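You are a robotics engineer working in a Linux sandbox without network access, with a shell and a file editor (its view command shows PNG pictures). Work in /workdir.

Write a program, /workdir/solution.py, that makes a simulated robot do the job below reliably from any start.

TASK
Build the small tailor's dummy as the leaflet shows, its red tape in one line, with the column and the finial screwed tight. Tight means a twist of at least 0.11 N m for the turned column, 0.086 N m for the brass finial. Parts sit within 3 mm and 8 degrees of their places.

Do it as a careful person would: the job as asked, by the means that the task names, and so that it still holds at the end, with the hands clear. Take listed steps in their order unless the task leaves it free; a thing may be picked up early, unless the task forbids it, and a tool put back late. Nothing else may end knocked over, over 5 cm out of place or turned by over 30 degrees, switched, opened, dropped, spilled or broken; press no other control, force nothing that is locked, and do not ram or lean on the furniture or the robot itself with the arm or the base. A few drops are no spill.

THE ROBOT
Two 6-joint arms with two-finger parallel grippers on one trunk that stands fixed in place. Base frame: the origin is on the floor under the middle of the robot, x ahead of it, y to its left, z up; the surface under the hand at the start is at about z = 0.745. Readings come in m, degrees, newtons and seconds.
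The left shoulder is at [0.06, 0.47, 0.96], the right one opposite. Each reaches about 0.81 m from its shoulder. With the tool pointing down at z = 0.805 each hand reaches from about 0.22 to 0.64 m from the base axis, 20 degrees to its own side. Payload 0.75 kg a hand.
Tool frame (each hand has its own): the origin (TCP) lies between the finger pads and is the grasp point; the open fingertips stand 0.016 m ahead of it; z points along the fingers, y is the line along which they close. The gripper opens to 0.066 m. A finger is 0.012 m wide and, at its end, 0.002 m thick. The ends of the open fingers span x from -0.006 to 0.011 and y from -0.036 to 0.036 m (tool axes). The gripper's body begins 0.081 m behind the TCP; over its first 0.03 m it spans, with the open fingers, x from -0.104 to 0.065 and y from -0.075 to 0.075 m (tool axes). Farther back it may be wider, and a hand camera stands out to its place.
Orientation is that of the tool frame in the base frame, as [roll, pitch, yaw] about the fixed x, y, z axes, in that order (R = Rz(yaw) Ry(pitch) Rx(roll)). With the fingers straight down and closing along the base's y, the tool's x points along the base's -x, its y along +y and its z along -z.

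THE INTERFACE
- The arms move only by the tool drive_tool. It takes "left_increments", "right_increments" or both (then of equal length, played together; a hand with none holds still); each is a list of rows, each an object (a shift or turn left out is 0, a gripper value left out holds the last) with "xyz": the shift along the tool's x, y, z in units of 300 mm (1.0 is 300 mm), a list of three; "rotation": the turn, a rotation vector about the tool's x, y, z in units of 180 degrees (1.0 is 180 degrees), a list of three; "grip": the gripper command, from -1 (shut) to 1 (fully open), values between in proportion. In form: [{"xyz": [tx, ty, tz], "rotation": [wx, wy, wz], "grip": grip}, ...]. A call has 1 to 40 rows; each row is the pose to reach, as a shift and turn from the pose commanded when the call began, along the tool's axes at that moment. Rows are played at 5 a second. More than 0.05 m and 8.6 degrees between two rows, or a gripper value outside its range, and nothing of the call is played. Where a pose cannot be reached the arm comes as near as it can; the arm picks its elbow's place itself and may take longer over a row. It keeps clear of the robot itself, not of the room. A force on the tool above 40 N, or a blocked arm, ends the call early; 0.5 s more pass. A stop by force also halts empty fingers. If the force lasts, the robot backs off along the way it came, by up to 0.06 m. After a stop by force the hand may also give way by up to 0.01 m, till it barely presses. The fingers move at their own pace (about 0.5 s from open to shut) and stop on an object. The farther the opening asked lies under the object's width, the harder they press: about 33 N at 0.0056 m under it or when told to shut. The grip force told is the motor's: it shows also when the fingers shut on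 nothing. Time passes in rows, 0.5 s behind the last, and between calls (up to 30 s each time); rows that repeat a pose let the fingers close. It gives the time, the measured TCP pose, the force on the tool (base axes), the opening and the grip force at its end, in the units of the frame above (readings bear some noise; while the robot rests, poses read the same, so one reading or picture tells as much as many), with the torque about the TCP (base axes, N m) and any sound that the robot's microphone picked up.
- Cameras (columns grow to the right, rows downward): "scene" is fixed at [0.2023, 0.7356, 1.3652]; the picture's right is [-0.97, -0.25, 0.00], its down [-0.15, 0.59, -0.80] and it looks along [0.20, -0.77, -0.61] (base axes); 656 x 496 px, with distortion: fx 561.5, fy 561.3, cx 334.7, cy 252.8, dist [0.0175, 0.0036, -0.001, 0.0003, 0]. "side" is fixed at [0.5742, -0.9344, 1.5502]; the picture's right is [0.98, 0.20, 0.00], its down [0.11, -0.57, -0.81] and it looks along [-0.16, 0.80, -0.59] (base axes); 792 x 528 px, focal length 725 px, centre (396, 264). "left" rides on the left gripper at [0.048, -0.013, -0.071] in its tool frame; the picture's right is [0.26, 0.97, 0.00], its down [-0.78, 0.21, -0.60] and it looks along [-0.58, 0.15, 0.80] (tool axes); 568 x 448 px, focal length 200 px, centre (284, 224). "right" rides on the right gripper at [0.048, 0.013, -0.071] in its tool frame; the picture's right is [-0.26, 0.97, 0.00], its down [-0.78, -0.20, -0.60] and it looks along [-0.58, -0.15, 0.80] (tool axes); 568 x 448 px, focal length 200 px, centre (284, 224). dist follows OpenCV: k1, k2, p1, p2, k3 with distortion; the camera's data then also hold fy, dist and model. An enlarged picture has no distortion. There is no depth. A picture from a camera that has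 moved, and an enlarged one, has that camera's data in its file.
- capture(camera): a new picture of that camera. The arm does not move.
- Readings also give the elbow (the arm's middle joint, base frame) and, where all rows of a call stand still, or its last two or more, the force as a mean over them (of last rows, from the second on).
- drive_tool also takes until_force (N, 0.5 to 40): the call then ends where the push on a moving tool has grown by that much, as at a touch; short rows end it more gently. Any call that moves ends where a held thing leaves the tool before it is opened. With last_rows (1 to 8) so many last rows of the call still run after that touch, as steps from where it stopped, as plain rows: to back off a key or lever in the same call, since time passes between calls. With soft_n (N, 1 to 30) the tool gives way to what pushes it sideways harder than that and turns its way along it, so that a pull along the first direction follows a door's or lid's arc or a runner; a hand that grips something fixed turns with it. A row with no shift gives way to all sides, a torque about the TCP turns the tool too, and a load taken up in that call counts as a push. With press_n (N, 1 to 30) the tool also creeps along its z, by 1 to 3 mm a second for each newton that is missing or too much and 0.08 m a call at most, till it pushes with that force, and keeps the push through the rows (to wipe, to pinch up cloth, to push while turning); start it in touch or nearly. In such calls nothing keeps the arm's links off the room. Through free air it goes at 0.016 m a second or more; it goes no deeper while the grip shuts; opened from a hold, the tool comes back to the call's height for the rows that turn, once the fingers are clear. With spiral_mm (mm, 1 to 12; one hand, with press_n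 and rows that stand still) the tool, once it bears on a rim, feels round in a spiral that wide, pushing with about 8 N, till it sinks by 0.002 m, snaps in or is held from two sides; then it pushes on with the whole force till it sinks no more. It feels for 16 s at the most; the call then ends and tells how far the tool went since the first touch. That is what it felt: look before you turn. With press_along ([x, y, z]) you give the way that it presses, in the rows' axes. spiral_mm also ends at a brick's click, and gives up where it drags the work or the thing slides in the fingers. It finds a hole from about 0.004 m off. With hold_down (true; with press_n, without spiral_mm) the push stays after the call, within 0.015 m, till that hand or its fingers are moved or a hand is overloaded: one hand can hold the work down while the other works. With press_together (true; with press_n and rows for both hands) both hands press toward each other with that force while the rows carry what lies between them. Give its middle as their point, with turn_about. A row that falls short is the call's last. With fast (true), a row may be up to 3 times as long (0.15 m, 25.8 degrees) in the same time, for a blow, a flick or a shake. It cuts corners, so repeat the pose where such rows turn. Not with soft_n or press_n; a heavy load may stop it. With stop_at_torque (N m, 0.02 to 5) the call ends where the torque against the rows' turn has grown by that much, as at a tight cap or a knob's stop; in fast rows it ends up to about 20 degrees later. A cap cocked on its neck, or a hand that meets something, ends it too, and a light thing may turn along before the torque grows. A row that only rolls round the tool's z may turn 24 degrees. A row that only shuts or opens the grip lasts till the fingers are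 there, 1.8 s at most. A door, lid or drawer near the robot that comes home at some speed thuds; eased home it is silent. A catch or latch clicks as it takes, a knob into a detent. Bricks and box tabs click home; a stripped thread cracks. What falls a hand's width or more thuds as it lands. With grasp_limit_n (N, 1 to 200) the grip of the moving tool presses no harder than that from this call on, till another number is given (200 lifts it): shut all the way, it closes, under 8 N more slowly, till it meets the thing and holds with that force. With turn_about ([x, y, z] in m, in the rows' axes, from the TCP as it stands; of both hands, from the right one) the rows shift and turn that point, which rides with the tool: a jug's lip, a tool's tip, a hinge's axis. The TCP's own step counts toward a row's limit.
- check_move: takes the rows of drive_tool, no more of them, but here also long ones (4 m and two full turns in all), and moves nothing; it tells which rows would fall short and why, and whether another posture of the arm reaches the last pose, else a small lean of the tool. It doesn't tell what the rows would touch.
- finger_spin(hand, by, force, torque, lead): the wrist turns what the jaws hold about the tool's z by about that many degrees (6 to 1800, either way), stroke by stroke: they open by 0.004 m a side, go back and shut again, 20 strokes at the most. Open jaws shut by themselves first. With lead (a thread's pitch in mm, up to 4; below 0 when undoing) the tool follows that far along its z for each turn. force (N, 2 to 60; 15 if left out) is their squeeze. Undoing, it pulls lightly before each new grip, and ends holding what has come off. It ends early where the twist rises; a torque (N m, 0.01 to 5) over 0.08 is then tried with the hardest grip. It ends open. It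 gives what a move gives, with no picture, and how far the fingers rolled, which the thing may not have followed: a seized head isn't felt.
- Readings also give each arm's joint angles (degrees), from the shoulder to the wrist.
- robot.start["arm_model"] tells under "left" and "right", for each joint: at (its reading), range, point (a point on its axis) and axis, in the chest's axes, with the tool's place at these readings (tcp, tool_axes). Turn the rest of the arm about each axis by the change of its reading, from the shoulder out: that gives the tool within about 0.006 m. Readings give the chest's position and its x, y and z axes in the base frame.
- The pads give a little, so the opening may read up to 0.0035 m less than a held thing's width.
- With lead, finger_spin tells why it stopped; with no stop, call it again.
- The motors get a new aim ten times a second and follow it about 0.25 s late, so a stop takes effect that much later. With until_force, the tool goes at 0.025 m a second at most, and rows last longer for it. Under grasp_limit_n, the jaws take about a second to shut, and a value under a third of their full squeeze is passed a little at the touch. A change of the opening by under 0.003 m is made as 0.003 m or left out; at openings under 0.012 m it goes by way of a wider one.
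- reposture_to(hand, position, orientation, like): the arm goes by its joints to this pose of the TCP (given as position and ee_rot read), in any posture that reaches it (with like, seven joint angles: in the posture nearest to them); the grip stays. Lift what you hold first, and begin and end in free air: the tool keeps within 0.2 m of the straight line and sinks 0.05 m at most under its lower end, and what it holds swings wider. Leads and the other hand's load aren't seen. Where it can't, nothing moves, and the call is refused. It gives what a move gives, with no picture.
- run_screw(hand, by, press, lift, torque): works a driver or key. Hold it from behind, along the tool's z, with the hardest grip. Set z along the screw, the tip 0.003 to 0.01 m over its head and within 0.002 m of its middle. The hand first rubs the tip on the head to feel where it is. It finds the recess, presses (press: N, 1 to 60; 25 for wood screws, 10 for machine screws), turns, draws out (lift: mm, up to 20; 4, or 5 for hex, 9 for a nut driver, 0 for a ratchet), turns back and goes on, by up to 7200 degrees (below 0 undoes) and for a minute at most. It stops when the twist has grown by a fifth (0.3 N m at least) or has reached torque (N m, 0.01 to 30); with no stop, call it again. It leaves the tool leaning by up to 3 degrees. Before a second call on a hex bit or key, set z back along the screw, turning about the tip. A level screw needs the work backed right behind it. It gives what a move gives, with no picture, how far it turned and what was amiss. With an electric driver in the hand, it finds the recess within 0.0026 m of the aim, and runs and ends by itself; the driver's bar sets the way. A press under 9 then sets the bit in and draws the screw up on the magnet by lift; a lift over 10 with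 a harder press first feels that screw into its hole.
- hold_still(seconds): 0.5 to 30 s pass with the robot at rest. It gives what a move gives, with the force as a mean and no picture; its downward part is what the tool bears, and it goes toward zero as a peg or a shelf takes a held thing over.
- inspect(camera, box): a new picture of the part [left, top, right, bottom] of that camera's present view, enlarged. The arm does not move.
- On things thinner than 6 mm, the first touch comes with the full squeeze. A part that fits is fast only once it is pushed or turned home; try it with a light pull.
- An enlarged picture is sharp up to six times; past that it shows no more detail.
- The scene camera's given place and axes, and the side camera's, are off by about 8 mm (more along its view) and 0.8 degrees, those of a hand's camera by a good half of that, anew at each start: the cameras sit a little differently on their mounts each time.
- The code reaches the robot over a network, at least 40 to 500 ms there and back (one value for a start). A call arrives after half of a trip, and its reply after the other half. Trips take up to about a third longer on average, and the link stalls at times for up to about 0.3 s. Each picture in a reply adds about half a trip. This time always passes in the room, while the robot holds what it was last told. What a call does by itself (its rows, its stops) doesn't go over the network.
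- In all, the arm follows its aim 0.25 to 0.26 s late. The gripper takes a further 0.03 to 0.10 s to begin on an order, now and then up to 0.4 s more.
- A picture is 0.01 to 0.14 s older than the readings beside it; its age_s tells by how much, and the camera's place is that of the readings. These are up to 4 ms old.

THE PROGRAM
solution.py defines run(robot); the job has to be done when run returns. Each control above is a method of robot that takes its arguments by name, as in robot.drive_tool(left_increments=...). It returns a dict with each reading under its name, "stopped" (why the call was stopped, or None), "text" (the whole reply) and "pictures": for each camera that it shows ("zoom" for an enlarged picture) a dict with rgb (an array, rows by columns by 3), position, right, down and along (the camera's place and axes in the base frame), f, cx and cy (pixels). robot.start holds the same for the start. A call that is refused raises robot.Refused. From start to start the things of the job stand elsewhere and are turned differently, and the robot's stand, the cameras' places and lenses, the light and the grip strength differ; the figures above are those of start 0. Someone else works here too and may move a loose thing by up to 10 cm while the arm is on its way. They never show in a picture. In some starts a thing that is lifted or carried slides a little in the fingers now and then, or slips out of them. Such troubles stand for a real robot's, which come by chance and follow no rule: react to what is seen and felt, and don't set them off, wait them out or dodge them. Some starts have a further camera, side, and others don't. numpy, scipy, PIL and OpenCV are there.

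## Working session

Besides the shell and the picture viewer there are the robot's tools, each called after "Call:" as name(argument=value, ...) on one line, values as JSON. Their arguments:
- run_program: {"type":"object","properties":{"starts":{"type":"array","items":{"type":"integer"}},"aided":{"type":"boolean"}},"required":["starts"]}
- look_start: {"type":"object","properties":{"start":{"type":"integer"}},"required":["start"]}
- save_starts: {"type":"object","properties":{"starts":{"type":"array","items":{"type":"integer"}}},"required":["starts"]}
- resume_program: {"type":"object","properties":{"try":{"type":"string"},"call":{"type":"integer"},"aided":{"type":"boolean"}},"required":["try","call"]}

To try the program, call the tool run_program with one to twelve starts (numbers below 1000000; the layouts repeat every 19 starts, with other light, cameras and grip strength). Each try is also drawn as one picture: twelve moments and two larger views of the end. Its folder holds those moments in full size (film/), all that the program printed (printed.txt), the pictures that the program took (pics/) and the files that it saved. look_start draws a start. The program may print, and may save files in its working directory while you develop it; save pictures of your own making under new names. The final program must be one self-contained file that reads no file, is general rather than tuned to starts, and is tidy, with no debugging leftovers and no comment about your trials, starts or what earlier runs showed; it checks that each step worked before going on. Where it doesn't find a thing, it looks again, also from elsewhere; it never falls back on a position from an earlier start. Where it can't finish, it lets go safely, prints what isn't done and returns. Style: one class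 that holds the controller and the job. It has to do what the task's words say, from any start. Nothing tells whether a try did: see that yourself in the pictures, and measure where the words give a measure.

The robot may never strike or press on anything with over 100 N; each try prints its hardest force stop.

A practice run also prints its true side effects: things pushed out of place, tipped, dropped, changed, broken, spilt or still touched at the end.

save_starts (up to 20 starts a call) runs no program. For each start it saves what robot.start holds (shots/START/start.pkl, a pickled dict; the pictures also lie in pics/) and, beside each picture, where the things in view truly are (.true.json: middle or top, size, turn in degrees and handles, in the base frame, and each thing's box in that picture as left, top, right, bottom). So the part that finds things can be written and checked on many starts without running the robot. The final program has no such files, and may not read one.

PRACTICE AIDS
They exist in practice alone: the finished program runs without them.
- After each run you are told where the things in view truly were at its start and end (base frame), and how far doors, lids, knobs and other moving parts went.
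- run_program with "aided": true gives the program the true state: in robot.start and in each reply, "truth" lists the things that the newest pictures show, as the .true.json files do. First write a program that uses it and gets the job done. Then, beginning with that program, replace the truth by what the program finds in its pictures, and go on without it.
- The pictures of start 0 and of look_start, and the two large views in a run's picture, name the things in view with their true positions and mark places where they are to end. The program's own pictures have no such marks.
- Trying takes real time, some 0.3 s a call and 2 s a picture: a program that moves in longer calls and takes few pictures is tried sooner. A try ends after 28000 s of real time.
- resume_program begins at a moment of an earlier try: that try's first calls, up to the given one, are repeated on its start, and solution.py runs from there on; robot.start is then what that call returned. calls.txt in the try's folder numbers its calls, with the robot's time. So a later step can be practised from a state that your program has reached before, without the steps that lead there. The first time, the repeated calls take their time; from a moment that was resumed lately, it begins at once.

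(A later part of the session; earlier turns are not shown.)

Call:
run_program(starts=[112,122,123,124,125,127,128,129,130,131,132,133], aided=true)

```text
start 112: the program ran to its end; ended at 1719 s after 1101 calls; force stops 0; side effects: none; picture: runs/041_start112/film.png
truly, at the start (base frame, m): dummy foot middle [0.309, 0.126, 0.76], turned -157.0 degrees; brass collar middle [0.598, 0.279, 0.75], turned 38.0 degrees; hip block middle [0.526, -0.088, 0.772], turned -94.0 degrees; waist block middle [0.398, 0.269, 0.77], turned 155.0 degrees; chest block middle [0.329, -0.161, 0.768], turned 155.0 degrees; shoulder block middle [0.654, 0.374, 0.771], turned -88.0 degrees; neck block middle [0.499, -0.002, 0.764], turned 59.0 degrees; neck disc middle [0.515, 0.327, 0.75], turned 111.0 degrees; turned column middle [0.475, 0.16, 0.761], turned 77.0 degrees; brass finial middle [0.549, 0.13, 0.759], turned -102.0 degrees
truly, at the end (base frame, m): dummy foot middle [0.309, 0.125, 0.76], turned -157.0 degrees; brass collar middle [0.309, 0.125, 0.827], turned 10.0 degrees; hip block middle [0.31, 0.125, 0.86], turned -116.0 degrees; waist block middle [0.31, 0.125, 0.902], turned -116.0 degrees; chest block middle [0.307, 0.126, 0.941], turned -116.0 degrees; shoulder block middle [0.308, 0.126, 0.981], turned -117.0 degrees; neck block middle [0.31, 0.125, 1.016], turned -118.0 degrees; neck disc middle [0.309, 0.125, 1.024], turned 95.0 degrees; turned column middle [0.309, 0.125, 0.808], turned -111.0 degrees; brass finial middle [0.31, 0.125, 1.044], turned 163.0 degrees; new rubber middle [0.394, -0.84, 0.765], turned -90.0 degrees; wooden rest middle [0.394, -0.84, 0.753], turned -90.0 degrees
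side masked
[85 t109] survey column(-4.5,2.8,0.2,0.2,0.2) collar(-5.2,4.5,-0,0,0) hip(-2.7,4.7,0.5,-0,0) waist(-4.7,3.7,-0,0.6,0) chest(-1.7,4.2,0.5,0.1,0) shoulder(-5.5,5,0.5,0.4,0) neck(-2.5,4.4,-0,3.7,0)* disc(-4.9,4.3,-0.3,0,0) finial(-3.7,4.6,0.5,0,0) leaflet (-7,2,1) cpu 23
The dummy is built.
[1101 t1714] end cpu 70 hip -116 wai -116 che -116 sho -117 nec -118

start 122: the program ran to its end; ended at 1365 s after 1051 calls; force stops 0; side effects: none; picture: runs/041_start122/film.png
truly, at the start (base frame, m): dummy foot middle [0.263, 0.228, 0.76], turned -91.0 degrees; brass collar middle [0.258, 0.376, 0.75], turned -76.0 degrees; hip block middle [0.435, -0.03, 0.772], turned -85.0 degrees; waist block middle [0.535, 0.39, 0.77], turned -83.0 degrees; chest block middle [0.24, 0.059, 0.768], turned 19.0 degrees; shoulder block middle [0.414, 0.454, 0.771], turned -20.0 degrees; neck block middle [0.456, 0.253, 0.764], turned 88.0 degrees; neck disc middle [0.217, 0.481, 0.75], turned 134.0 degrees; turned column middle [0.524, 0.152, 0.761], turned -125.0 degrees; brass finial middle [0.442, 0.377, 0.759], turned -29.0 degrees; leaflet middle [0.704, 0.132, 0.878], turned -84.0 degrees
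truly, at the end (base frame, m): dummy foot middle [0.262, 0.229, 0.76], turned -92.0 degrees; brass collar middle [0.262, 0.229, 0.827], turned -52.0 degrees; hip block middle [0.263, 0.229, 0.86], turned -108.0 degrees; waist block middle [0.263, 0.229, 0.902], turned -108.0 degrees; chest block middle [0.259, 0.23, 0.941], turned -108.0 degrees; shoulder block middle [0.26, 0.229, 0.981], turned -108.0 degrees; neck block middle [0.262, 0.228, 1.016], turned -110.0 degrees; neck disc middle [0.262, 0.229, 1.024], turned 135.0 degrees; turned column middle [0.262, 0.229, 0.808], turned -104.0 degrees; brass finial middle [0.262, 0.228, 1.044], turned -126.0 degrees; new rubber middle [0.344, -0.74, 0.765], turned -90.0 degrees; wooden rest middle [0.344, -0.74, 0.753], turned -90.0 degrees; clamp bar middle [0.44, -0.74, 0.751], turned -87.0 degrees
[106 t104] survey neck(-3.5,-1.2,-0,0.8,0)* leaflet (-3,-12,2) cpu 26
The dummy is built.
[1051 t1357] end cpu 83 hip -108 wai -108 che -108 sho -108 nec -110

start 123: the program ran to its end; ended at 1516 s after 1267 calls; force stops 0; side effects: none; picture: runs/041_start123/film.png
truly, at the start (base frame, m): dummy foot middle [0.386, 0.219, 0.76], turned -81.0 degrees; brass collar middle [0.292, 0.401, 0.75], turned 96.0 degrees; hip block middle [0.387, -0.113, 0.772], turned 115.0 degrees; waist block middle [0.542, 0.546, 0.77], turned -22.0 degrees; chest block middle [0.491, 0.041, 0.768], turned -120.0 degrees; shoulder block middle [0.398, 0.375, 0.771], turned -37.0 degrees; neck block middle [0.532, 0.153, 0.764], turned 89.0 degrees; neck disc middle [0.491, 0.375, 0.75], turned 43.0 degrees; turned column middle [0.229, 0.208, 0.761], turned -137.0 degrees; brass finial middle [0.491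, 0.307, 0.759], turned 83.0 degrees; leaflet middle [0.692, 0.239, 0.878], turned -92.0 degrees
truly, at the end (base frame, m): dummy foot middle [0.386, 0.221, 0.76], turned -80.0 degrees; brass collar middle [0.386, 0.221, 0.827], turned 13.0 degrees; hip block middle [0.387, 0.22, 0.86], turned -119.0 degrees; waist block middle [0.387, 0.22, 0.902], turned -119.0 degrees; chest block middle [0.384, 0.222, 0.941], turned -119.0 degrees; shoulder block middle [0.385, 0.221, 0.981], turned -119.0 degrees; neck block middle [0.387, 0.22, 1.016], turned -120.0 degrees; neck disc middle [0.387, 0.22, 1.024], turned -52.0 degrees; turned column middle [0.386, 0.221, 0.808], turned 52.0 degrees; brass finial middle [0.387, 0.22, 1.044], turned 58.0 degrees; new rubber middle [0.344, -0.74, 0.765], turned -90.0 degrees; wooden rest middle [0.344, -0.74, 0.753], turned -90.0 degrees; clamp bar middle [0.44, -0.74, 0.751], turned -87.0 degrees
side masked
[110 t89] survey shoulder(-2.2,1,0.5,-0.2,0)* neck(-2,0.8,-0,10.6,0)* leaflet (-6,-2,1) cpu 35
[176 t156] forget column(-6.8,-0.7,-0.4,84.3,-0.1) confirm
[176 t156] recover Trouble('the column is not where it was') confirm:1714 < take_hold:1745 < pick:1754 < relay:1781
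Trouble with 1 parts fitted: the column is not where it was.
[195 t178] forget column(-7.4,-2.1,-1,84.2,-0.1) confirm
[195 t178] recover Trouble('the column is not where it was') confirm:1714 < take_hold:1745 < pick:1754 < relay:1781
Trouble with 1 parts fitted: the column is not where it was.
[213 t199] forget column(-7.1,-1.6,-0.6,84.5,-0.2) confirm
[213 t199] recover Trouble('the column is not where it was') confirm:1714 < take_hold:1745 < pick:1754 < relay:1781
Trouble with 1 parts fitted: the column is not where it was.
[232 t221] forget column(-6.9,-1.6,-0.7,84.2,-0.2) confirm
[232 t221] recover Trouble('the column is not where it was') confirm:1714 < take_hold:1745 < pick:1754 < relay:1781
Trouble with 1 parts fitted: the column is not where it was.
[251 t242] forget column(-7.2,-2,-0.9,84.2,-0.2) confirm
[251 t242] recover Trouble('the column is not where it was') confirm:1714 < take_hold:1745 < pick:1754 < relay:1781
Trouble with 1 parts fitted: the column is not where it was.
[821 t975] recover Trouble('the left arm was stopped: stopped in row 13 (left hand): the held thing left the tool; the commanded pose is now the measured one') move_joints:1192 < travel:1318 < go:1321 < insert:1943 < add:2077
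Trouble with 6 parts fitted: the left arm was stopped: stopped in row 13 (left hand): the held thing left the tool; the commanded pose is now the measured one.
[821 t975] forget shoulder(-5.6,-18.5,245.1,-9.1,1.7) put_back
The dummy is built.
[1267 t1514] end cpu 101 hip -119 wai -119 che -119 sho -119 nec -120

start 124: the program ran to its end; ended at 1300 s after 1045 calls; force stops 0; side effects: none; picture: runs/041_start124/film.png
truly, at the start (base frame, m): dummy foot middle [0.511, 0.056, 0.76], turned 11.0 degrees; brass collar middle [0.376, 0.251, 0.75], turned 44.0 degrees; hip block middle [0.341, -0.006, 0.772], turned 137.0 degrees; waist block middle [0.574, 0.346, 0.77], turned -78.0 degrees; chest block middle [0.517, -0.165, 0.768], turned 142.0 degrees; shoulder block middle [0.491, 0.511, 0.771], turned 143.0 degrees; neck block middle [0.476, 0.346, 0.764], turned -160.0 degrees; neck disc middle [0.378, 0.548, 0.75], turned 138.0 degrees; turned column middle [0.301, 0.157, 0.761], turned -91.0 degrees; brass finial middle [0.397, 0.166, 0.759], turned 46.0 degrees; leaflet middle [0.768, 0.125, 0.878], turned -87.0 degrees
truly, at the end (base frame, m): dummy foot middle [0.394, 0.18, 0.76], turned 13.0 degrees; brass collar middle [0.394, 0.18, 0.827], turned 48.0 degrees; hip block middle [0.395, 0.18, 0.86], turned -118.0 degrees; waist block middle [0.395, 0.18, 0.902], turned -118.0 degrees; chest block middle [0.392, 0.182, 0.941], turned -119.0 degrees; shoulder block middle [0.392, 0.182, 0.981], turned -119.0 degrees; neck block middle [0.394, 0.181, 1.016], turned -120.0 degrees; neck disc middle [0.394, 0.182, 1.024], turned 69.0 degrees; turned column middle [0.394, 0.18, 0.808], turned 179.0 degrees; brass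 finial middle [0.394, 0.181, 1.044], turned -129.0 degrees; new rubber middle [0.394, -0.84, 0.765], turned -90.0 degrees; wooden rest middle [0.394, -0.84, 0.753], turned -90.0 degrees; clamp bar middle [0.49, -0.84, 0.751], turned -87.0 degrees
side masked
[79 t73] survey collar(4.3,2,-0,0,0) waist(4.6,1.2,-0,0.1,0) shoulder(5.7,1.9,0.5,-0.1,0) neck(4.3,2,0,-0.8,0) disc(5,1.8,-0.3,0,0) leaflet (-2,0,0) cpu 19
[113 t108] forget finial(-11.2,85,0.5,0,0) confirm
[113 t108] recover Trouble('the finial is not where it was') confirm:1714 < take_hold:1742 < pick:1754 < relay:1781
Trouble with 0 parts fitted: the finial is not where it was.
[474 t570] recover Trouble('the left arm was stopped: stopped in row 5 (left hand): the held thing left the tool; the commanded pose is now the measured one') move_joints:1192 < travel:1318 < go:1321 < insert:1943 < add:2077
Trouble with 3 parts fitted: the left arm was stopped: stopped in row 5 (left hand): the held thing left the tool; the commanded pose is now the measured one.
[474 t570] forget hip(2.7,2.8,121.2,-0.5,0.2) put_back
The dummy is built.
[1045 t1299] end cpu 82 hip -118 wai -118 che -119 sho -119 nec -120

start 125: the program ran to its end; ended at 1308 s after 1018 calls; force stops 0; side effects: none; picture: runs/041_start125/film.png
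truly, at the start (base frame, m): dummy foot middle [0.45, 0.313, 0.76], turned -11.0 degrees; brass collar middle [0.35, 0.643, 0.75], turned 94.0 degrees; hip block middle [0.387, 0.112, 0.772], turned -105.0 degrees; waist block middle [0.268, 0.522, 0.77], turned 134.0 degrees; chest block middle [0.369, -0.112, 0.768], turned -131.0 degrees; shoulder block middle [0.478, 0.511, 0.771], turned 58.0 degrees; neck block middle [0.474, 0.009, 0.764], turned -90.0 degrees; neck disc middle [0.481, 0.167, 0.75], turned -52.0 degrees; turned column middle [0.58, 0.275, 0.761], turned 71.0 degrees; brass finial middle [0.457, 0.094, 0.759], turned 2.0 degrees
truly, at the end (base frame, m): dummy foot middle [0.347, 0.235, 0.76], turned 1.0 degrees; brass collar middle [0.347, 0.235, 0.827], turned 25.0 degrees; hip block middle [0.348, 0.235, 0.86], turned -114.0 degrees; waist block middle [0.348, 0.235, 0.902], turned -114.0 degrees; chest block middle [0.344, 0.237, 0.941], turned -114.0 degrees; shoulder block middle [0.345, 0.237, 0.981], turned -114.0 degrees; neck block middle [0.346, 0.236, 1.016], turned -116.0 degrees; neck disc middle [0.346, 0.236, 1.024], turned 24.0 degrees; turned column middle [0.347, 0.235, 0.808], turned -99.0 degrees; brass finial middle [0.346, 0.236, 1.044], turned -86.0 degrees; new rubber middle [0.394, -0.74, 0.765], turned -90.0 degrees; wooden rest middle [0.394, -0.74, 0.753], turned -90.0 degrees; clamp bar middle [0.49, -0.74, 0.751], turned -87.0 degrees
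side masked
[12 t10] FALSE FIND scene foot(-2.1,-44.2,-0.1,0,0.1)
[14 t10] FALSE FIND scene hip(-7.7,-41.1,0.5,-0.4,0)
[15 t10] FALSE FIND scene shoulder(-6.1,-32.2,0.5,-0.6,0)
[16 t10] FALSE FIND scene waist(-7.7,-27.2,0,-0.9,0)
[17 t10] FALSE FIND scene column(-7.3,-38.8,-1.7,-2.8,2.2)
[23 t10] FALSE FIND scene neck(-12,-37.4,0,4,0)
[24 t10] FALSE FIND scene collar(-7,-27.7,-0,0,0.1)
[25 t10] FALSE FIND scene finial(-11.3,-36.8,0.5,0,0)
[26 t10] FALSE FIND scene disc(-11.2,-35,-0.2,0,0)
[111 t99] survey foot(-6.2,-5.9,-0.1,0,0.1) column(-5.6,-8.7,-1.2,-1.7,1.2) collar(-5.1,-5.7,0,0,0.1) hip(-6.8,-6.1,0.5,0.2,0) waist(-5.3,-4.8,-0,-0.4,0)* chest(-6.8,-6.7,0.5,0,0) shoulder(-5.3,-5.8,0.5,-0.1,0) neck(-6.5,-6.9,-0,2,0) disc(-6.8,-6.2,-0.3,0,0) finial(-6.5,-6.6,0.5,0,0) leaflet (-8,-19,1) cpu 29
The dummy is built.
[1018 t1306] end cpu 72 hip -114 wai -114 che -114 sho -114 nec -116

start 127: the program ran to its end; ended at 1525 s after 1113 calls; force stops 0; side effects: none; picture: runs/041_start127/film.png
truly, at the start (base frame, m): dummy foot middle [0.319, 0.199, 0.76], turned 172.0 degrees; brass collar middle [0.548, 0.264, 0.75], turned 91.0 degrees; hip block middle [0.543, -0.154, 0.772], turned 133.0 degrees; waist block middle [0.403, 0.512, 0.77], turned 58.0 degrees; chest block middle [0.36, 0.037, 0.768], turned -175.0 degrees; shoulder block middle [0.305, 0.386, 0.771], turned -40.0 degrees; neck block middle [0.332, -0.101, 0.764], turned 39.0 degrees; neck disc middle [0.493, 0.163, 0.75], turned -159.0 degrees; turned column middle [0.556, -0.025, 0.761], turned 10.0 degrees; brass finial middle [0.517, 0.448, 0.759], turned -163.0 degrees
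truly, at the end (base frame, m): dummy foot middle [0.319, 0.199, 0.76], turned 172.0 degrees; brass collar middle [0.319, 0.199, 0.827], turned -7.0 degrees; hip block middle [0.32, 0.198, 0.86], turned -114.0 degrees; waist block middle [0.319, 0.199, 0.902], turned -114.0 degrees; chest block middle [0.316, 0.201, 0.941], turned -114.0 degrees; shoulder block middle [0.317, 0.2, 0.981], turned -114.0 degrees; neck block middle [0.319, 0.2, 1.016], turned -116.0 degrees; neck disc middle [0.318, 0.2, 1.024], turned 156.0 degrees; turned column middle [0.319, 0.199, 0.808], turned 139.0 degrees; brass finial middle [0.319, 0.2, 1.044], turned 82.0 degrees; new rubber middle [0.344, -0.69, 0.765], turned -90.0 degrees; wooden rest middle [0.344, -0.69, 0.753], turned -90.0 degrees; clamp bar middle [0.44, -0.69, 0.751], turned -87.0 degrees; leaflet middle [0.703, 0.293, 0.878], turned -89.0 degrees
[86 t96] survey leaflet (-2,-1,0) cpu 21
The dummy is built.
[1113 t1519] end cpu 81 hip -114 wai -114 che -114 sho -114 nec -116

start 128: the program ran to its end; ended at 2685 s after 1652 calls; force stops 0; side effects: none; picture: runs/041_start128/film.png
truly, at the start (base frame, m): dummy foot middle [0.476, -0.073, 0.76], turned 65.0 degrees; brass collar middle [0.548, 0.392, 0.75], turned -133.0 degrees; hip block middle [0.452, -0.307, 0.772], turned -92.0 degrees; waist block middle [0.546, 0.264, 0.77], turned 2.0 degrees; chest block middle [0.29, -0.243, 0.768], turned -4.0 degrees; shoulder block middle [0.377, 0.235, 0.771], turned -52.0 degrees; neck block middle [0.589, 0.115, 0.764], turned -51.0 degrees; neck disc middle [0.393, 0.07, 0.75], turned 158.0 degrees; turned column middle [0.285, 0.03, 0.761], turned -90.0 degrees; brass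 finial middle [0.517, 0.185, 0.759], turned 33.0 degrees
truly, at the end (base frame, m): dummy foot middle [0.338, 0.125, 0.76], turned 60.0 degrees; brass collar middle [0.338, 0.125, 0.827], turned -162.0 degrees; hip block middle [0.339, 0.125, 0.86], turned -118.0 degrees; waist block middle [0.339, 0.125, 0.902], turned -118.0 degrees; chest block middle [0.336, 0.127, 0.941], turned -118.0 degrees; shoulder block middle [0.336, 0.127, 0.981], turned -118.0 degrees; neck block middle [0.338, 0.126, 1.016], turned -119.0 degrees; neck disc middle [0.338, 0.126, 1.024], turned 12.0 degrees; turned column middle [0.338, 0.125, 0.808], turned 50.0 degrees; brass finial middle [0.338, 0.126, 1.044], turned -130.0 degrees; new rubber middle [0.394, -0.84, 0.765], turned -90.0 degrees; wooden rest middle [0.394, -0.84, 0.753], turned -90.0 degrees
side masked
[82 t97] survey neck(0.1,1.7,-0,-2.2,0)* leaflet (-2,1,-1) cpu 20
[576 t862] forget chest(3.9,1.3,0.5,0.7,0) confirm
[576 t862] recover Trouble('the chest is not where it was') confirm:1714 < take_hold:1742 < pick:1754 < add:2076
Trouble with 5 parts fitted: the chest is not where it was.
[634 t968] forget chest(4.1,1.1,0.5,0.6,0) confirm
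[634 t968] recover Trouble('the chest is not where it was') confirm:1714 < take_hold:1742 < pick:1754 < add:2076
Trouble with 5 parts fitted: the chest is not where it was.
[697 t1085] forget chest(4.1,1.1,0.5,0.8,0) confirm
[697 t1085] recover Trouble('the chest is not where it was') confirm:1714 < take_hold:1742 < pick:1754 < add:2076
Trouble with 5 parts fitted: the chest is not where it was.
[760 t1202] forget chest(4,1.1,0.5,0.8,0) confirm
[760 t1202] recover Trouble('the chest is not where it was') confirm:1714 < take_hold:1742 < pick:1754 < add:2076
Trouble with 5 parts fitted: the chest is not where it was.
[823 t1316] forget chest(4,1.2,0.5,0.7,0) confirm
[823 t1316] recover Trouble('the chest is not where it was') confirm:1714 < take_hold:1742 < pick:1754 < add:2076
Trouble with 5 parts fitted: the chest is not where it was.
[886 t1429] forget chest(4,1.1,0.5,0.8,0) confirm
[886 t1429] recover Trouble('the chest is not where it was') confirm:1714 < take_hold:1742 < pick:1754 < add:2076
Trouble with 5 parts fitted: the chest is not where it was.
[948 t1540] forget chest(3.5,0.8,0.5,0.9,0) confirm
[948 t1540] recover Trouble('the chest is not where it was') confirm:1714 < take_hold:1742 < pick:1754 < add:2076
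Trouble with 5 parts fitted: the chest is not where it was.
[1011 t1652] forget chest(4.1,1.1,0.5,0.8,0) confirm
[1011 t1652] recover Trouble('the chest is not where it was') confirm:1714 < take_hold:1742 < pick:1754 < add:2076
Trouble with 5 parts fitted: the chest is not where it was.
[1074 t1762] forget chest(4.1,1.2,0.5,0.8,0) confirm
[1074 t1762] recover Trouble('the chest is not where it was') confirm:1714 < take_hold:1742 < pick:1754 < add:2076
Trouble with 5 parts fitted: the chest is not where it was.
[1137 t1871] forget chest(4.1,1.2,0.5,0.8,0) confirm
[1137 t1871] recover Trouble('the chest is not where it was') confirm:1714 < take_hold:1742 < pick:1754 < add:2076
Trouble with 5 parts fitted: the chest is not where it was.
The dummy is built.
[1652 t2683] end cpu 543 hip -118 wai -118 che -118 sho -118 nec -119

start 129: the program ran to its end; ended at 1531 s after 1116 calls; force stops 0; side effects: none; picture: runs/041_start129/film.png
truly, at the start (base frame, m): dummy foot middle [0.343, 0.323, 0.76], turned -7.0 degrees; brass collar middle [0.308, 0.105, 0.75], turned -62.0 degrees; hip block middle [0.513, -0.05, 0.772], turned 152.0 degrees; waist block middle [0.298, 0.487, 0.77], turned 151.0 degrees; chest block middle [0.369, -0.015, 0.768], turned 17.0 degrees; shoulder block middle [0.425, 0.552, 0.771], turned 160.0 degrees; neck block middle [0.465, 0.335, 0.764], turned 3.0 degrees; neck disc middle [0.4, 0.201, 0.75], turned -85.0 degrees; turned column middle [0.496, 0.21, 0.761], turned -88.0 degrees; brass finial middle [0.454, 0.08, 0.759], turned -156.0 degrees; leaflet middle [0.642, 0.244, 0.878], turned -92.0 degrees
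truly, at the end (base frame, m): dummy foot middle [0.317, 0.244, 0.76], turned -4.0 degrees; brass collar middle [0.317, 0.244, 0.827], turned -52.0 degrees; hip block middle [0.318, 0.243, 0.86], turned -112.0 degrees; waist block middle [0.317, 0.243, 0.902], turned -112.0 degrees; chest block middle [0.314, 0.245, 0.941], turned -112.0 degrees; shoulder block middle [0.315, 0.244, 0.981], turned -112.0 degrees; neck block middle [0.316, 0.244, 1.016], turned -113.0 degrees; neck disc middle [0.317, 0.243, 1.024], turned -103.0 degrees; turned column middle [0.317, 0.244, 0.808], turned -92.0 degrees; brass finial middle [0.316, 0.244, 1.044], turned 135.0 degrees; new rubber middle [0.344, -0.74, 0.765], turned -90.0 degrees; wooden rest middle [0.344, -0.74, 0.753], turned -90.0 degrees; clamp bar middle [0.44, -0.74, 0.751], turned -87.0 degrees; leaflet middle [0.642, 0.244, 0.878], turned -92.0 degrees
[90 t98] survey neck(-0.4,-0.5,-0,0.3,0.1)* leaflet (-1,-7,1) cpu 21
The dummy is built.
[1116 t1524] end cpu 83 hip -112 wai -112 che -112 sho -112 nec -113

start 130: the program ran to its end; ended at 1484 s after 1156 calls; force stops 0; side effects: none; picture: runs/041_start130/film.png
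truly, at the start (base frame, m): dummy foot middle [0.395, 0.34, 0.76], turned -28.0 degrees; brass collar middle [0.375, 0.197, 0.75], turned 13.0 degrees; hip block middle [0.286, 0.02, 0.772], turned 101.0 degrees; waist block middle [0.296, 0.546, 0.77], turned 55.0 degrees; chest block middle [0.376, -0.154, 0.768], turned -95.0 degrees; shoulder block middle [0.619, 0.462, 0.771], turned 13.0 degrees; neck block middle [0.3, 0.119, 0.764], turned -15.0 degrees; neck disc middle [0.519, 0.496, 0.75], turned 88.0 degrees; turned column middle [0.466, 0.19, 0.761], turned 50.0 degrees; brass finial middle [0.372, 0.586, 0.759], turned -141.0 degrees; leaflet middle [0.678, 0.188, 0.878], turned -92.0 degrees
truly, at the end (base frame, m): dummy foot middle [0.354, 0.233, 0.76], turned -28.0 degrees; brass collar middle [0.354, 0.232, 0.827], turned -91.0 degrees; hip block middle [0.354, 0.232, 0.86], turned -115.0 degrees; waist block middle [0.354, 0.232, 0.902], turned -115.0 degrees; chest block middle [0.351, 0.233, 0.941], turned -115.0 degrees; shoulder block middle [0.352, 0.233, 0.981], turned -115.0 degrees; neck block middle [0.354, 0.232, 1.016], turned -116.0 degrees; neck disc middle [0.355, 0.232, 1.024], turned 90.0 degrees; turned column middle [0.354, 0.233, 0.808], turned 97.0 degrees; brass finial middle [0.354, 0.232, 1.044], turned -159.0 degrees; new rubber middle [0.344, -0.74, 0.765], turned -90.0 degrees; wooden rest middle [0.344, -0.74, 0.753], turned -90.0 degrees; clamp bar middle [0.44, -0.74, 0.751], turned -87.0 degrees
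side masked
[77 t77] survey hip(-3.3,3,0.5,-179.4,0)* waist(-4.6,3.2,-0,0.7,0) chest(-2.2,2.9,0.5,0.2,0)* shoulder(-5.3,4.6,0.5,0.2,0) neck(-3.3,2.5,0,-72.1,0)* disc(-4.9,4.7,-0.3,0,0) finial(-5.4,3.8,0.5,0,0) leaflet (-7,9,-1) cpu 17
[140 t158] recover Trouble('the left arm was stopped: stopped in row 6 (left hand): the held thing left the tool; the commanded pose is now the measured one') move_joints:1192 < travel:1318 < go:1321 < put:1765
Trouble with 1 parts fitted: the left arm was stopped: stopped in row 6 (left hand): the held thing left the tool; the commanded pose is now the measured one.
[140 t158] forget column(51.2,23.4,102.8,-55.7,2.6) put_back
[170 t192] recover Trouble('the left arm was stopped: stopped in row 7 (left hand): the held thing left the tool; the commanded pose is now the measured one') move_joints:1192 < travel:1318 < go:1321 < put:1765
Trouble with 1 parts fitted: the left arm was stopped: stopped in row 7 (left hand): the held thing left the tool; the commanded pose is now the measured one.
[170 t192] forget collar(-7.3,2.7,47.7,0,1.4) put_back
[189 t201] nudge column(-2.6,4.1,-0.6,100.8,0.3) column [0.407, 0.166, 0.761] yaw 110.0 tilt 93
[196 t217] forget column(38.8,47.8,0.5,99.5,-0.5) nudge
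The dummy is built.
[1156 t1482] end cpu 74 hip -115 wai -115 che -115 sho -115 nec -116

start 131: the program ran to its end; ended at 1244 s after 1054 calls; force stops 0; side effects: none; picture: runs/041_start131/film.png
truly, at the start (base frame, m): dummy foot middle [0.309, 0.125, 0.76], turned -157.0 degrees; brass collar middle [0.598, 0.279, 0.75], turned 38.0 degrees; hip block middle [0.526, -0.088, 0.772], turned -94.0 degrees; waist block middle [0.398, 0.269, 0.77], turned 155.0 degrees; chest block middle [0.329, -0.161, 0.768], turned 155.0 degrees; shoulder block middle [0.654, 0.374, 0.771], turned -88.0 degrees; neck block middle [0.499, -0.002, 0.764], turned 59.0 degrees; neck disc middle [0.515, 0.327, 0.75], turned 111.0 degrees; turned column middle [0.475, 0.159, 0.761], turned 77.0 degrees; brass finial middle [0.549, 0.13, 0.759], turned -102.0 degrees
truly, at the end (base frame, m): dummy foot middle [0.308, 0.126, 0.76], turned -157.0 degrees; brass collar middle [0.308, 0.126, 0.827], turned 11.0 degrees; hip block middle [0.308, 0.126, 0.86], turned -115.0 degrees; waist block middle [0.308, 0.126, 0.902], turned -115.0 degrees; chest block middle [0.305, 0.127, 0.941], turned -115.0 degrees; shoulder block middle [0.305, 0.127, 0.981], turned -115.0 degrees; neck block middle [0.307, 0.126, 1.016], turned -117.0 degrees; neck disc middle [0.306, 0.126, 1.024], turned 97.0 degrees; turned column middle [0.308, 0.126, 0.808], turned -111.0 degrees; brass finial middle [0.307, 0.126, 1.044], turned 177.0 degrees; new rubber middle [0.394, -0.84, 0.765], turned -90.0 degrees; wooden rest middle [0.394, -0.84, 0.753], turned -90.0 degrees; clamp bar middle [0.49, -0.84, 0.751], turned -87.0 degrees
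side masked
[78 t69] survey collar(-4.3,1.2,0,0,0) shoulder(-4.4,2.2,0.5,0.4,0) neck(-1.5,1.2,0,1.7,0)* leaflet (-7,2,1) cpu 21
The dummy is built.
[1054 t1243] end cpu 70 hip -115 wai -115 che -115 sho -115 nec -117

start 132: the program ran to its end; ended at 1659 s after 1194 calls; force stops 0; side effects: none; picture: runs/041_start132/film.png
truly, at the start (base frame, m): dummy foot middle [0.379, 0.229, 0.76], turned -10.0 degrees; brass collar middle [0.394, 0.429, 0.75], turned 172.0 degrees; hip block middle [0.501, -0.035, 0.772], turned 128.0 degrees; waist block middle [0.503, 0.364, 0.77], turned -22.0 degrees; chest block middle [0.507, 0.136, 0.768], turned -93.0 degrees; shoulder block middle [0.477, 0.508, 0.771], turned 17.0 degrees; neck block middle [0.256, 0.341, 0.764], turned -73.0 degrees; neck disc middle [0.205, 0.553, 0.75], turned 110.0 degrees; turned column middle [0.34, -0.074, 0.761], turned -101.0 degrees; brass finial middle [0.278, 0.104, 0.759], turned -126.0 degrees; leaflet middle [0.703, 0.273, 0.878], turned -95.0 degrees
truly, at the end (base frame, m): dummy foot middle [0.358, 0.216, 0.76], turned -8.0 degrees; brass collar middle [0.358, 0.216, 0.827], turned 132.0 degrees; hip block middle [0.36, 0.215, 0.86], turned -113.0 degrees; waist block middle [0.36, 0.215, 0.902], turned -113.0 degrees; chest block middle [0.357, 0.216, 0.941], turned -113.0 degrees; shoulder block middle [0.358, 0.216, 0.981], turned -113.0 degrees; neck block middle [0.359, 0.215, 1.016], turned -114.0 degrees; neck disc middle [0.36, 0.215, 1.024], turned -64.0 degrees; turned column middle [0.358, 0.216, 0.808], turned 64.0 degrees; brass finial middle [0.359, 0.215, 1.044], turned 129.0 degrees; new rubber middle [0.344, -0.74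, 0.765], turned -90.0 degrees; wooden rest middle [0.344, -0.74, 0.753], turned -90.0 degrees; clamp bar middle [0.44, -0.74, 0.751], turned -87.0 degrees; leaflet middle [0.703, 0.273, 0.878], turned -95.0 degrees
[145 t142] survey neck(-0.7,-1,-0,-3.7,0)* leaflet (-2,9,-1) cpu 30
[741 t1003] forget neck(-68.4,0.8,-0,-2.7,0) confirm
[741 t1003] recover Trouble('the neck is not where it was') confirm:1714 < take_hold:1742 < pick:1754 < add:2076
Trouble with 7 parts fitted: the neck is not where it was.
The dummy is built.
[1194 t1649] end cpu 92 hip -113 wai -113 che -113 sho -113 nec -114

start 133: the program ran to its end; ended at 1428 s after 1097 calls; force stops 0; side effects: none; picture: runs/041_start133/film.png
truly, at the start (base frame, m): dummy foot middle [0.315, 0.116, 0.76], turned -161.0 degrees; brass collar middle [0.348, -0.06, 0.75], turned -157.0 degrees; hip block middle [0.524, 0.104, 0.772], turned 91.0 degrees; waist block middle [0.582, 0.282, 0.77], turned 42.0 degrees; chest block middle [0.441, -0.068, 0.768], turned -179.0 degrees; shoulder block middle [0.437, 0.257, 0.771], turned -163.0 degrees; neck block middle [0.587, -0.198, 0.764], turned 20.0 degrees; neck disc middle [0.331, 0.334, 0.75], turned 170.0 degrees; turned column middle [0.331, -0.236, 0.761], turned 11.0 degrees; brass finial middle [0.448, 0.018, 0.759], turned -146.0 degrees
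truly, at the end (base frame, m): dummy foot middle [0.315, 0.116, 0.76], turned -161.0 degrees; brass collar middle [0.315, 0.116, 0.827], turned -167.0 degrees; hip block middle [0.316, 0.116, 0.86], turned -116.0 degrees; waist block middle [0.316, 0.116, 0.902], turned -116.0 degrees; chest block middle [0.312, 0.117, 0.941], turned -115.0 degrees; shoulder block middle [0.313, 0.117, 0.981], turned -116.0 degrees; neck block middle [0.315, 0.116, 1.016], turned -117.0 degrees; neck disc middle [0.315, 0.117, 1.024], turned 145.0 degrees; turned column middle [0.315, 0.116, 0.808], turned 58.0 degrees; brass finial middle [0.315, 0.116, 1.044], turned 136.0 degrees; new rubber middle [0.394, -0.84, 0.765], turned -90.0 degrees; wooden rest middle [0.394, -0.84, 0.753], turned -90.0 degrees; clamp bar middle [0.49, -0.84, 0.751], turned -87.0 degrees
[92 t93] survey hip(4.3,-3.8,0.5,0.1,0) waist(4.2,-4.4,0,-0.2,0) shoulder(4.3,-3.9,0.5,-0.5,0) neck(3.8,-4.1,-0,-0.8,0)* disc(4.3,-2.9,-0.3,0,0) finial(4.1,-2.9,0.5,0,0) leaflet (-3,4,-0) cpu 24
The dummy is built.
[1097 t1423] end cpu 86 hip -116 wai -116 che -115 sho -116 nec -117
```

```bash
cd /workdir; ls; ls runs | tail -30; wc -l src/*.py dev/main.py; cat src/g_handle.py
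```

```text
build.sh
dev
last.sh
lg.sh
mont.py
pics
runs
shots
solution.py
src
start0
v
039_start106
039_start107
039_start108
039_start109
039_start110
039_start111
040_start112
040_start113
040_start114
040_start115
040_start116
040_start117
040_start118
040_start119
040_start120
040_start121
040_start126
040_start145
041_start112
041_start122
041_start123
041_start124
041_start125
041_start127
041_start128
041_start129
041_start130
041_start131
041_start132
041_start133
   228 src/a_geometry.py
   565 src/b_vision.py
   320 src/c_filter.py
   118 src/d_motion.py
   119 src/e_travel.py
   123 src/e_tsearch.py
   226 src/f_plan.py
   160 src/g_handle.py
   296 src/h_build.py
  2155 dev/main.py
  4310 total
    # ---- handling parts

    def tool_for(self, name, pose):
        """The tool pose that gives a held part this pose."""
        return pose @ inverse(self.pose(name)) @ self.pose(self.parent[name])

    def confirm(self, name, cameras):
        """Measures a resting part and gives the cameras that saw it; else it counts as lost."""
        for slack in (1, 5):
            self.loosen(name, on_table(self.pose(name), slack, slack))
            witnesses = self.look(name, cameras)
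            if witnesses:
                return witnesses
        self.forget(name)
        raise Trouble(f'the {name} is not where it was')

    def reconsider(self, name, hand):
        """Checks from close by whether a part rests in another way than it seemed from afar."""
        seeming = self.pose(name)
        self.forget(name)
        self.search([hand])
        if name in self.parts():
            raise Trouble(f'the {name} does not lie as it seemed')
        self.attach(name, None, seeming, on_table(seeming, 3, 3))

    def check_hold(self, hand, name, cameras):
        """Measures a held part, which may have slid in the fingers; tells if it was seen."""
        if self.gap(hand) < 2 * MM:
            raise Trouble(f'the {name} has slipped out of the fingers')
        witnesses = []
        for slack, enough in ((1, 2), (3, 1), (6, 1), (12, 1)):
            self.loosen(name, spread(slack, 2 * slack))
            witnesses += self.look(name, cameras)
            if len(witnesses) >= enough:
                return True
        return False

    def take_hold(self, name, grasp):
        hand = grasp.hand
        self.park(OTHER[hand])
        self.grip(hand, grasp.opening)
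        self.go(hand, self.pose(name) @ grasp.tool @ shift(z=-BACK_OFF))
        if hand not in self.confirm(name, [hand, *self.fixed_cameras]) and name == 'finial':
            self.reconsider(name, hand)
        self.move(hand, self.pose(name) @ grasp.tool @ shift(z=-0.02))
        self.confirm(name, [hand, *self.fixed_cameras])
        self.settle(hand, self.pose(name) @ grasp.tool, MM)
        self.grip(hand, 0)
        if not -5 * MM < self.gap(hand) - grasp.width < 3 * MM:
            raise Trouble(f'the fingers did not close on the {name} as they should')
        self.hand_over(name, hand, spread(0.7, 1.5))
        self.taken_from = None

    def pick(self, name, grasp):
        self.take_hold(name, grasp)
        self.taken_from = self.pose(name)
        self.move(grasp.hand, shift(z=LIFT) @ self.pose(grasp.hand), 0.04)
        self.check_hold(grasp.hand, name, [grasp.hand, *self.fixed_cameras])

    def let_go(self, hand):
        """Opens the fingers and draws them back."""
        self.grip(hand, self.gap(hand) + 2 * FINGER_ROOM)
        self.move(hand, self.pose(hand) @ shift(z=-BACK_OFF))

    def put(self, hand, name, place):
        self.go(hand, self.tool_for(name, shift(z=LIFT) @ place))
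        self.check_hold(hand, name, [hand, *self.fixed_cameras])
        self.move(hand, self.tool_for(name, shift(z=0.006) @ place))
        self.creep(hand, self.tool_for(name, shift(z=-0.001) @ place))
        slack = 1.5 if lean(place) < 3 * DEG else 5
        if lean(place) < 45 * DEG:
            place = frame(rot_z(heading(place[:, 0])), [*place[:2, 3], TABLE_Z])
        self.attach(name, None, place, on_table(place, slack, slack))
        self.let_go(hand)
        self.confirm(name, [hand, *self.fixed_cameras])

    def relay(self, name):
        """Moves a part to a better place on the table; tells if there was a way."""
        plan = self.plan_relay(name)
        if plan is not None:
            grasp, place = plan
            self.pick(name, grasp)
            self.put(grasp.hand, name, place)
        return plan is not None

    def nudge(self, name):
        """Pushes a part that cannot be grasped toward open ground; tells if there was a way."""
        plan = self.plan_nudge(name)
        if plan is not None:
            hand, tool, way = plan
            self.park(OTHER[hand])
            self.grip(hand, NUDGE_GAP)
            self.go(hand, tool @ shift(z=-BACK_OFF))
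            self.confirm(name, [hand, *self.fixed_cameras])
            self.move(hand, tool)
            self.settle(hand, tool, 1.5 * MM)
            self.attach(name, None, shift(*NUDGE * unit(way)) @ self.pose(name), spread(0, 0))
            self.forget(name)
            self.creep(hand, shift(*way) @ tool, speed=0.025)
            self.move(hand, self.pose(hand) @ shift(z=-BACK_OFF))
            self.park(hand)
        return plan is not None

    def neighbours(self, name):
        """The light, loose parts that are too close to a part for a finger to pass easily."""
        tree = cKDTree(apply(self.pose(name), self.cloud[name]))
        room = {other: tree.query(apply(self.pose(other), self.cloud[other]))[0].min()
                for other in self.loose_parts() if other not in (name, 'foot')}
        return [other for other in sorted(room, key=room.get) if room[other] < 0.035]

    def rearrange(self, names):
        """Moves one of some parts, or else one that hems it in; tells if there was a way."""
        names = dict.fromkeys(itertools.chain(names, *map(self.neighbours, names)))
        return any(way(name) for way in (self.relay, self.nudge) for name in names)

    def prepare(self, name):
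        """Gets a part to where it can be fitted from; gives the plan for that, or None."""
        for _ in range(8):
            self.hunt(name)
            self.look_for_tape(name)
            plan = self.plan_fit(name)
            if plan is not None or not self.rearrange([name]):
                return plan
            self.keep_track()
        return None

    def place_foot(self):
        """Slides the foot, which is too heavy to lift, to where both arms can work on the dummy."""
        for count in range(12):
            self.hunt('foot')
            self.built, self.site = ['foot'], self.site if count else self.choose_site()
            self.hunt('column')
            if self.suits(self.pose('foot')[:2, 3], 0) or self.is_on_dummy('column'):
                return
            self.built = []
            obstacles = self.in_the_lane(self.site)
            if obstacles:
                if not self.rearrange(obstacles):
                    break
            else:
                plan = self.plan_slide()
                if plan is None:
                    break
                self.slide_foot(*plan)
            self.keep_track()
        raise Trouble('the foot cannot be brought within reach of both arms')

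    def slide_foot(self, grasp, way):
        """Drags the foot by its stud, as far as the arm manages, and sees where it has got to."""
        hand = grasp.hand
        self.take_hold('foot', grasp)
        pull = way + 0.008 * unit(way) + [0, 0, MM]
        with contextlib.suppress(Trouble):
            self.creep(hand, shift(*pull) @ self.pose(hand), speed=0.025)
        self.creep(hand, self.pose(hand))
        pose = frame(position=[*self.pose('foot')[:2, 3], TABLE_Z])
        self.attach('foot', None, pose, on_table(pose, 6, 1))
        self.let_go(hand)
        self.confirm('foot', [hand, *self.fixed_cameras])
```

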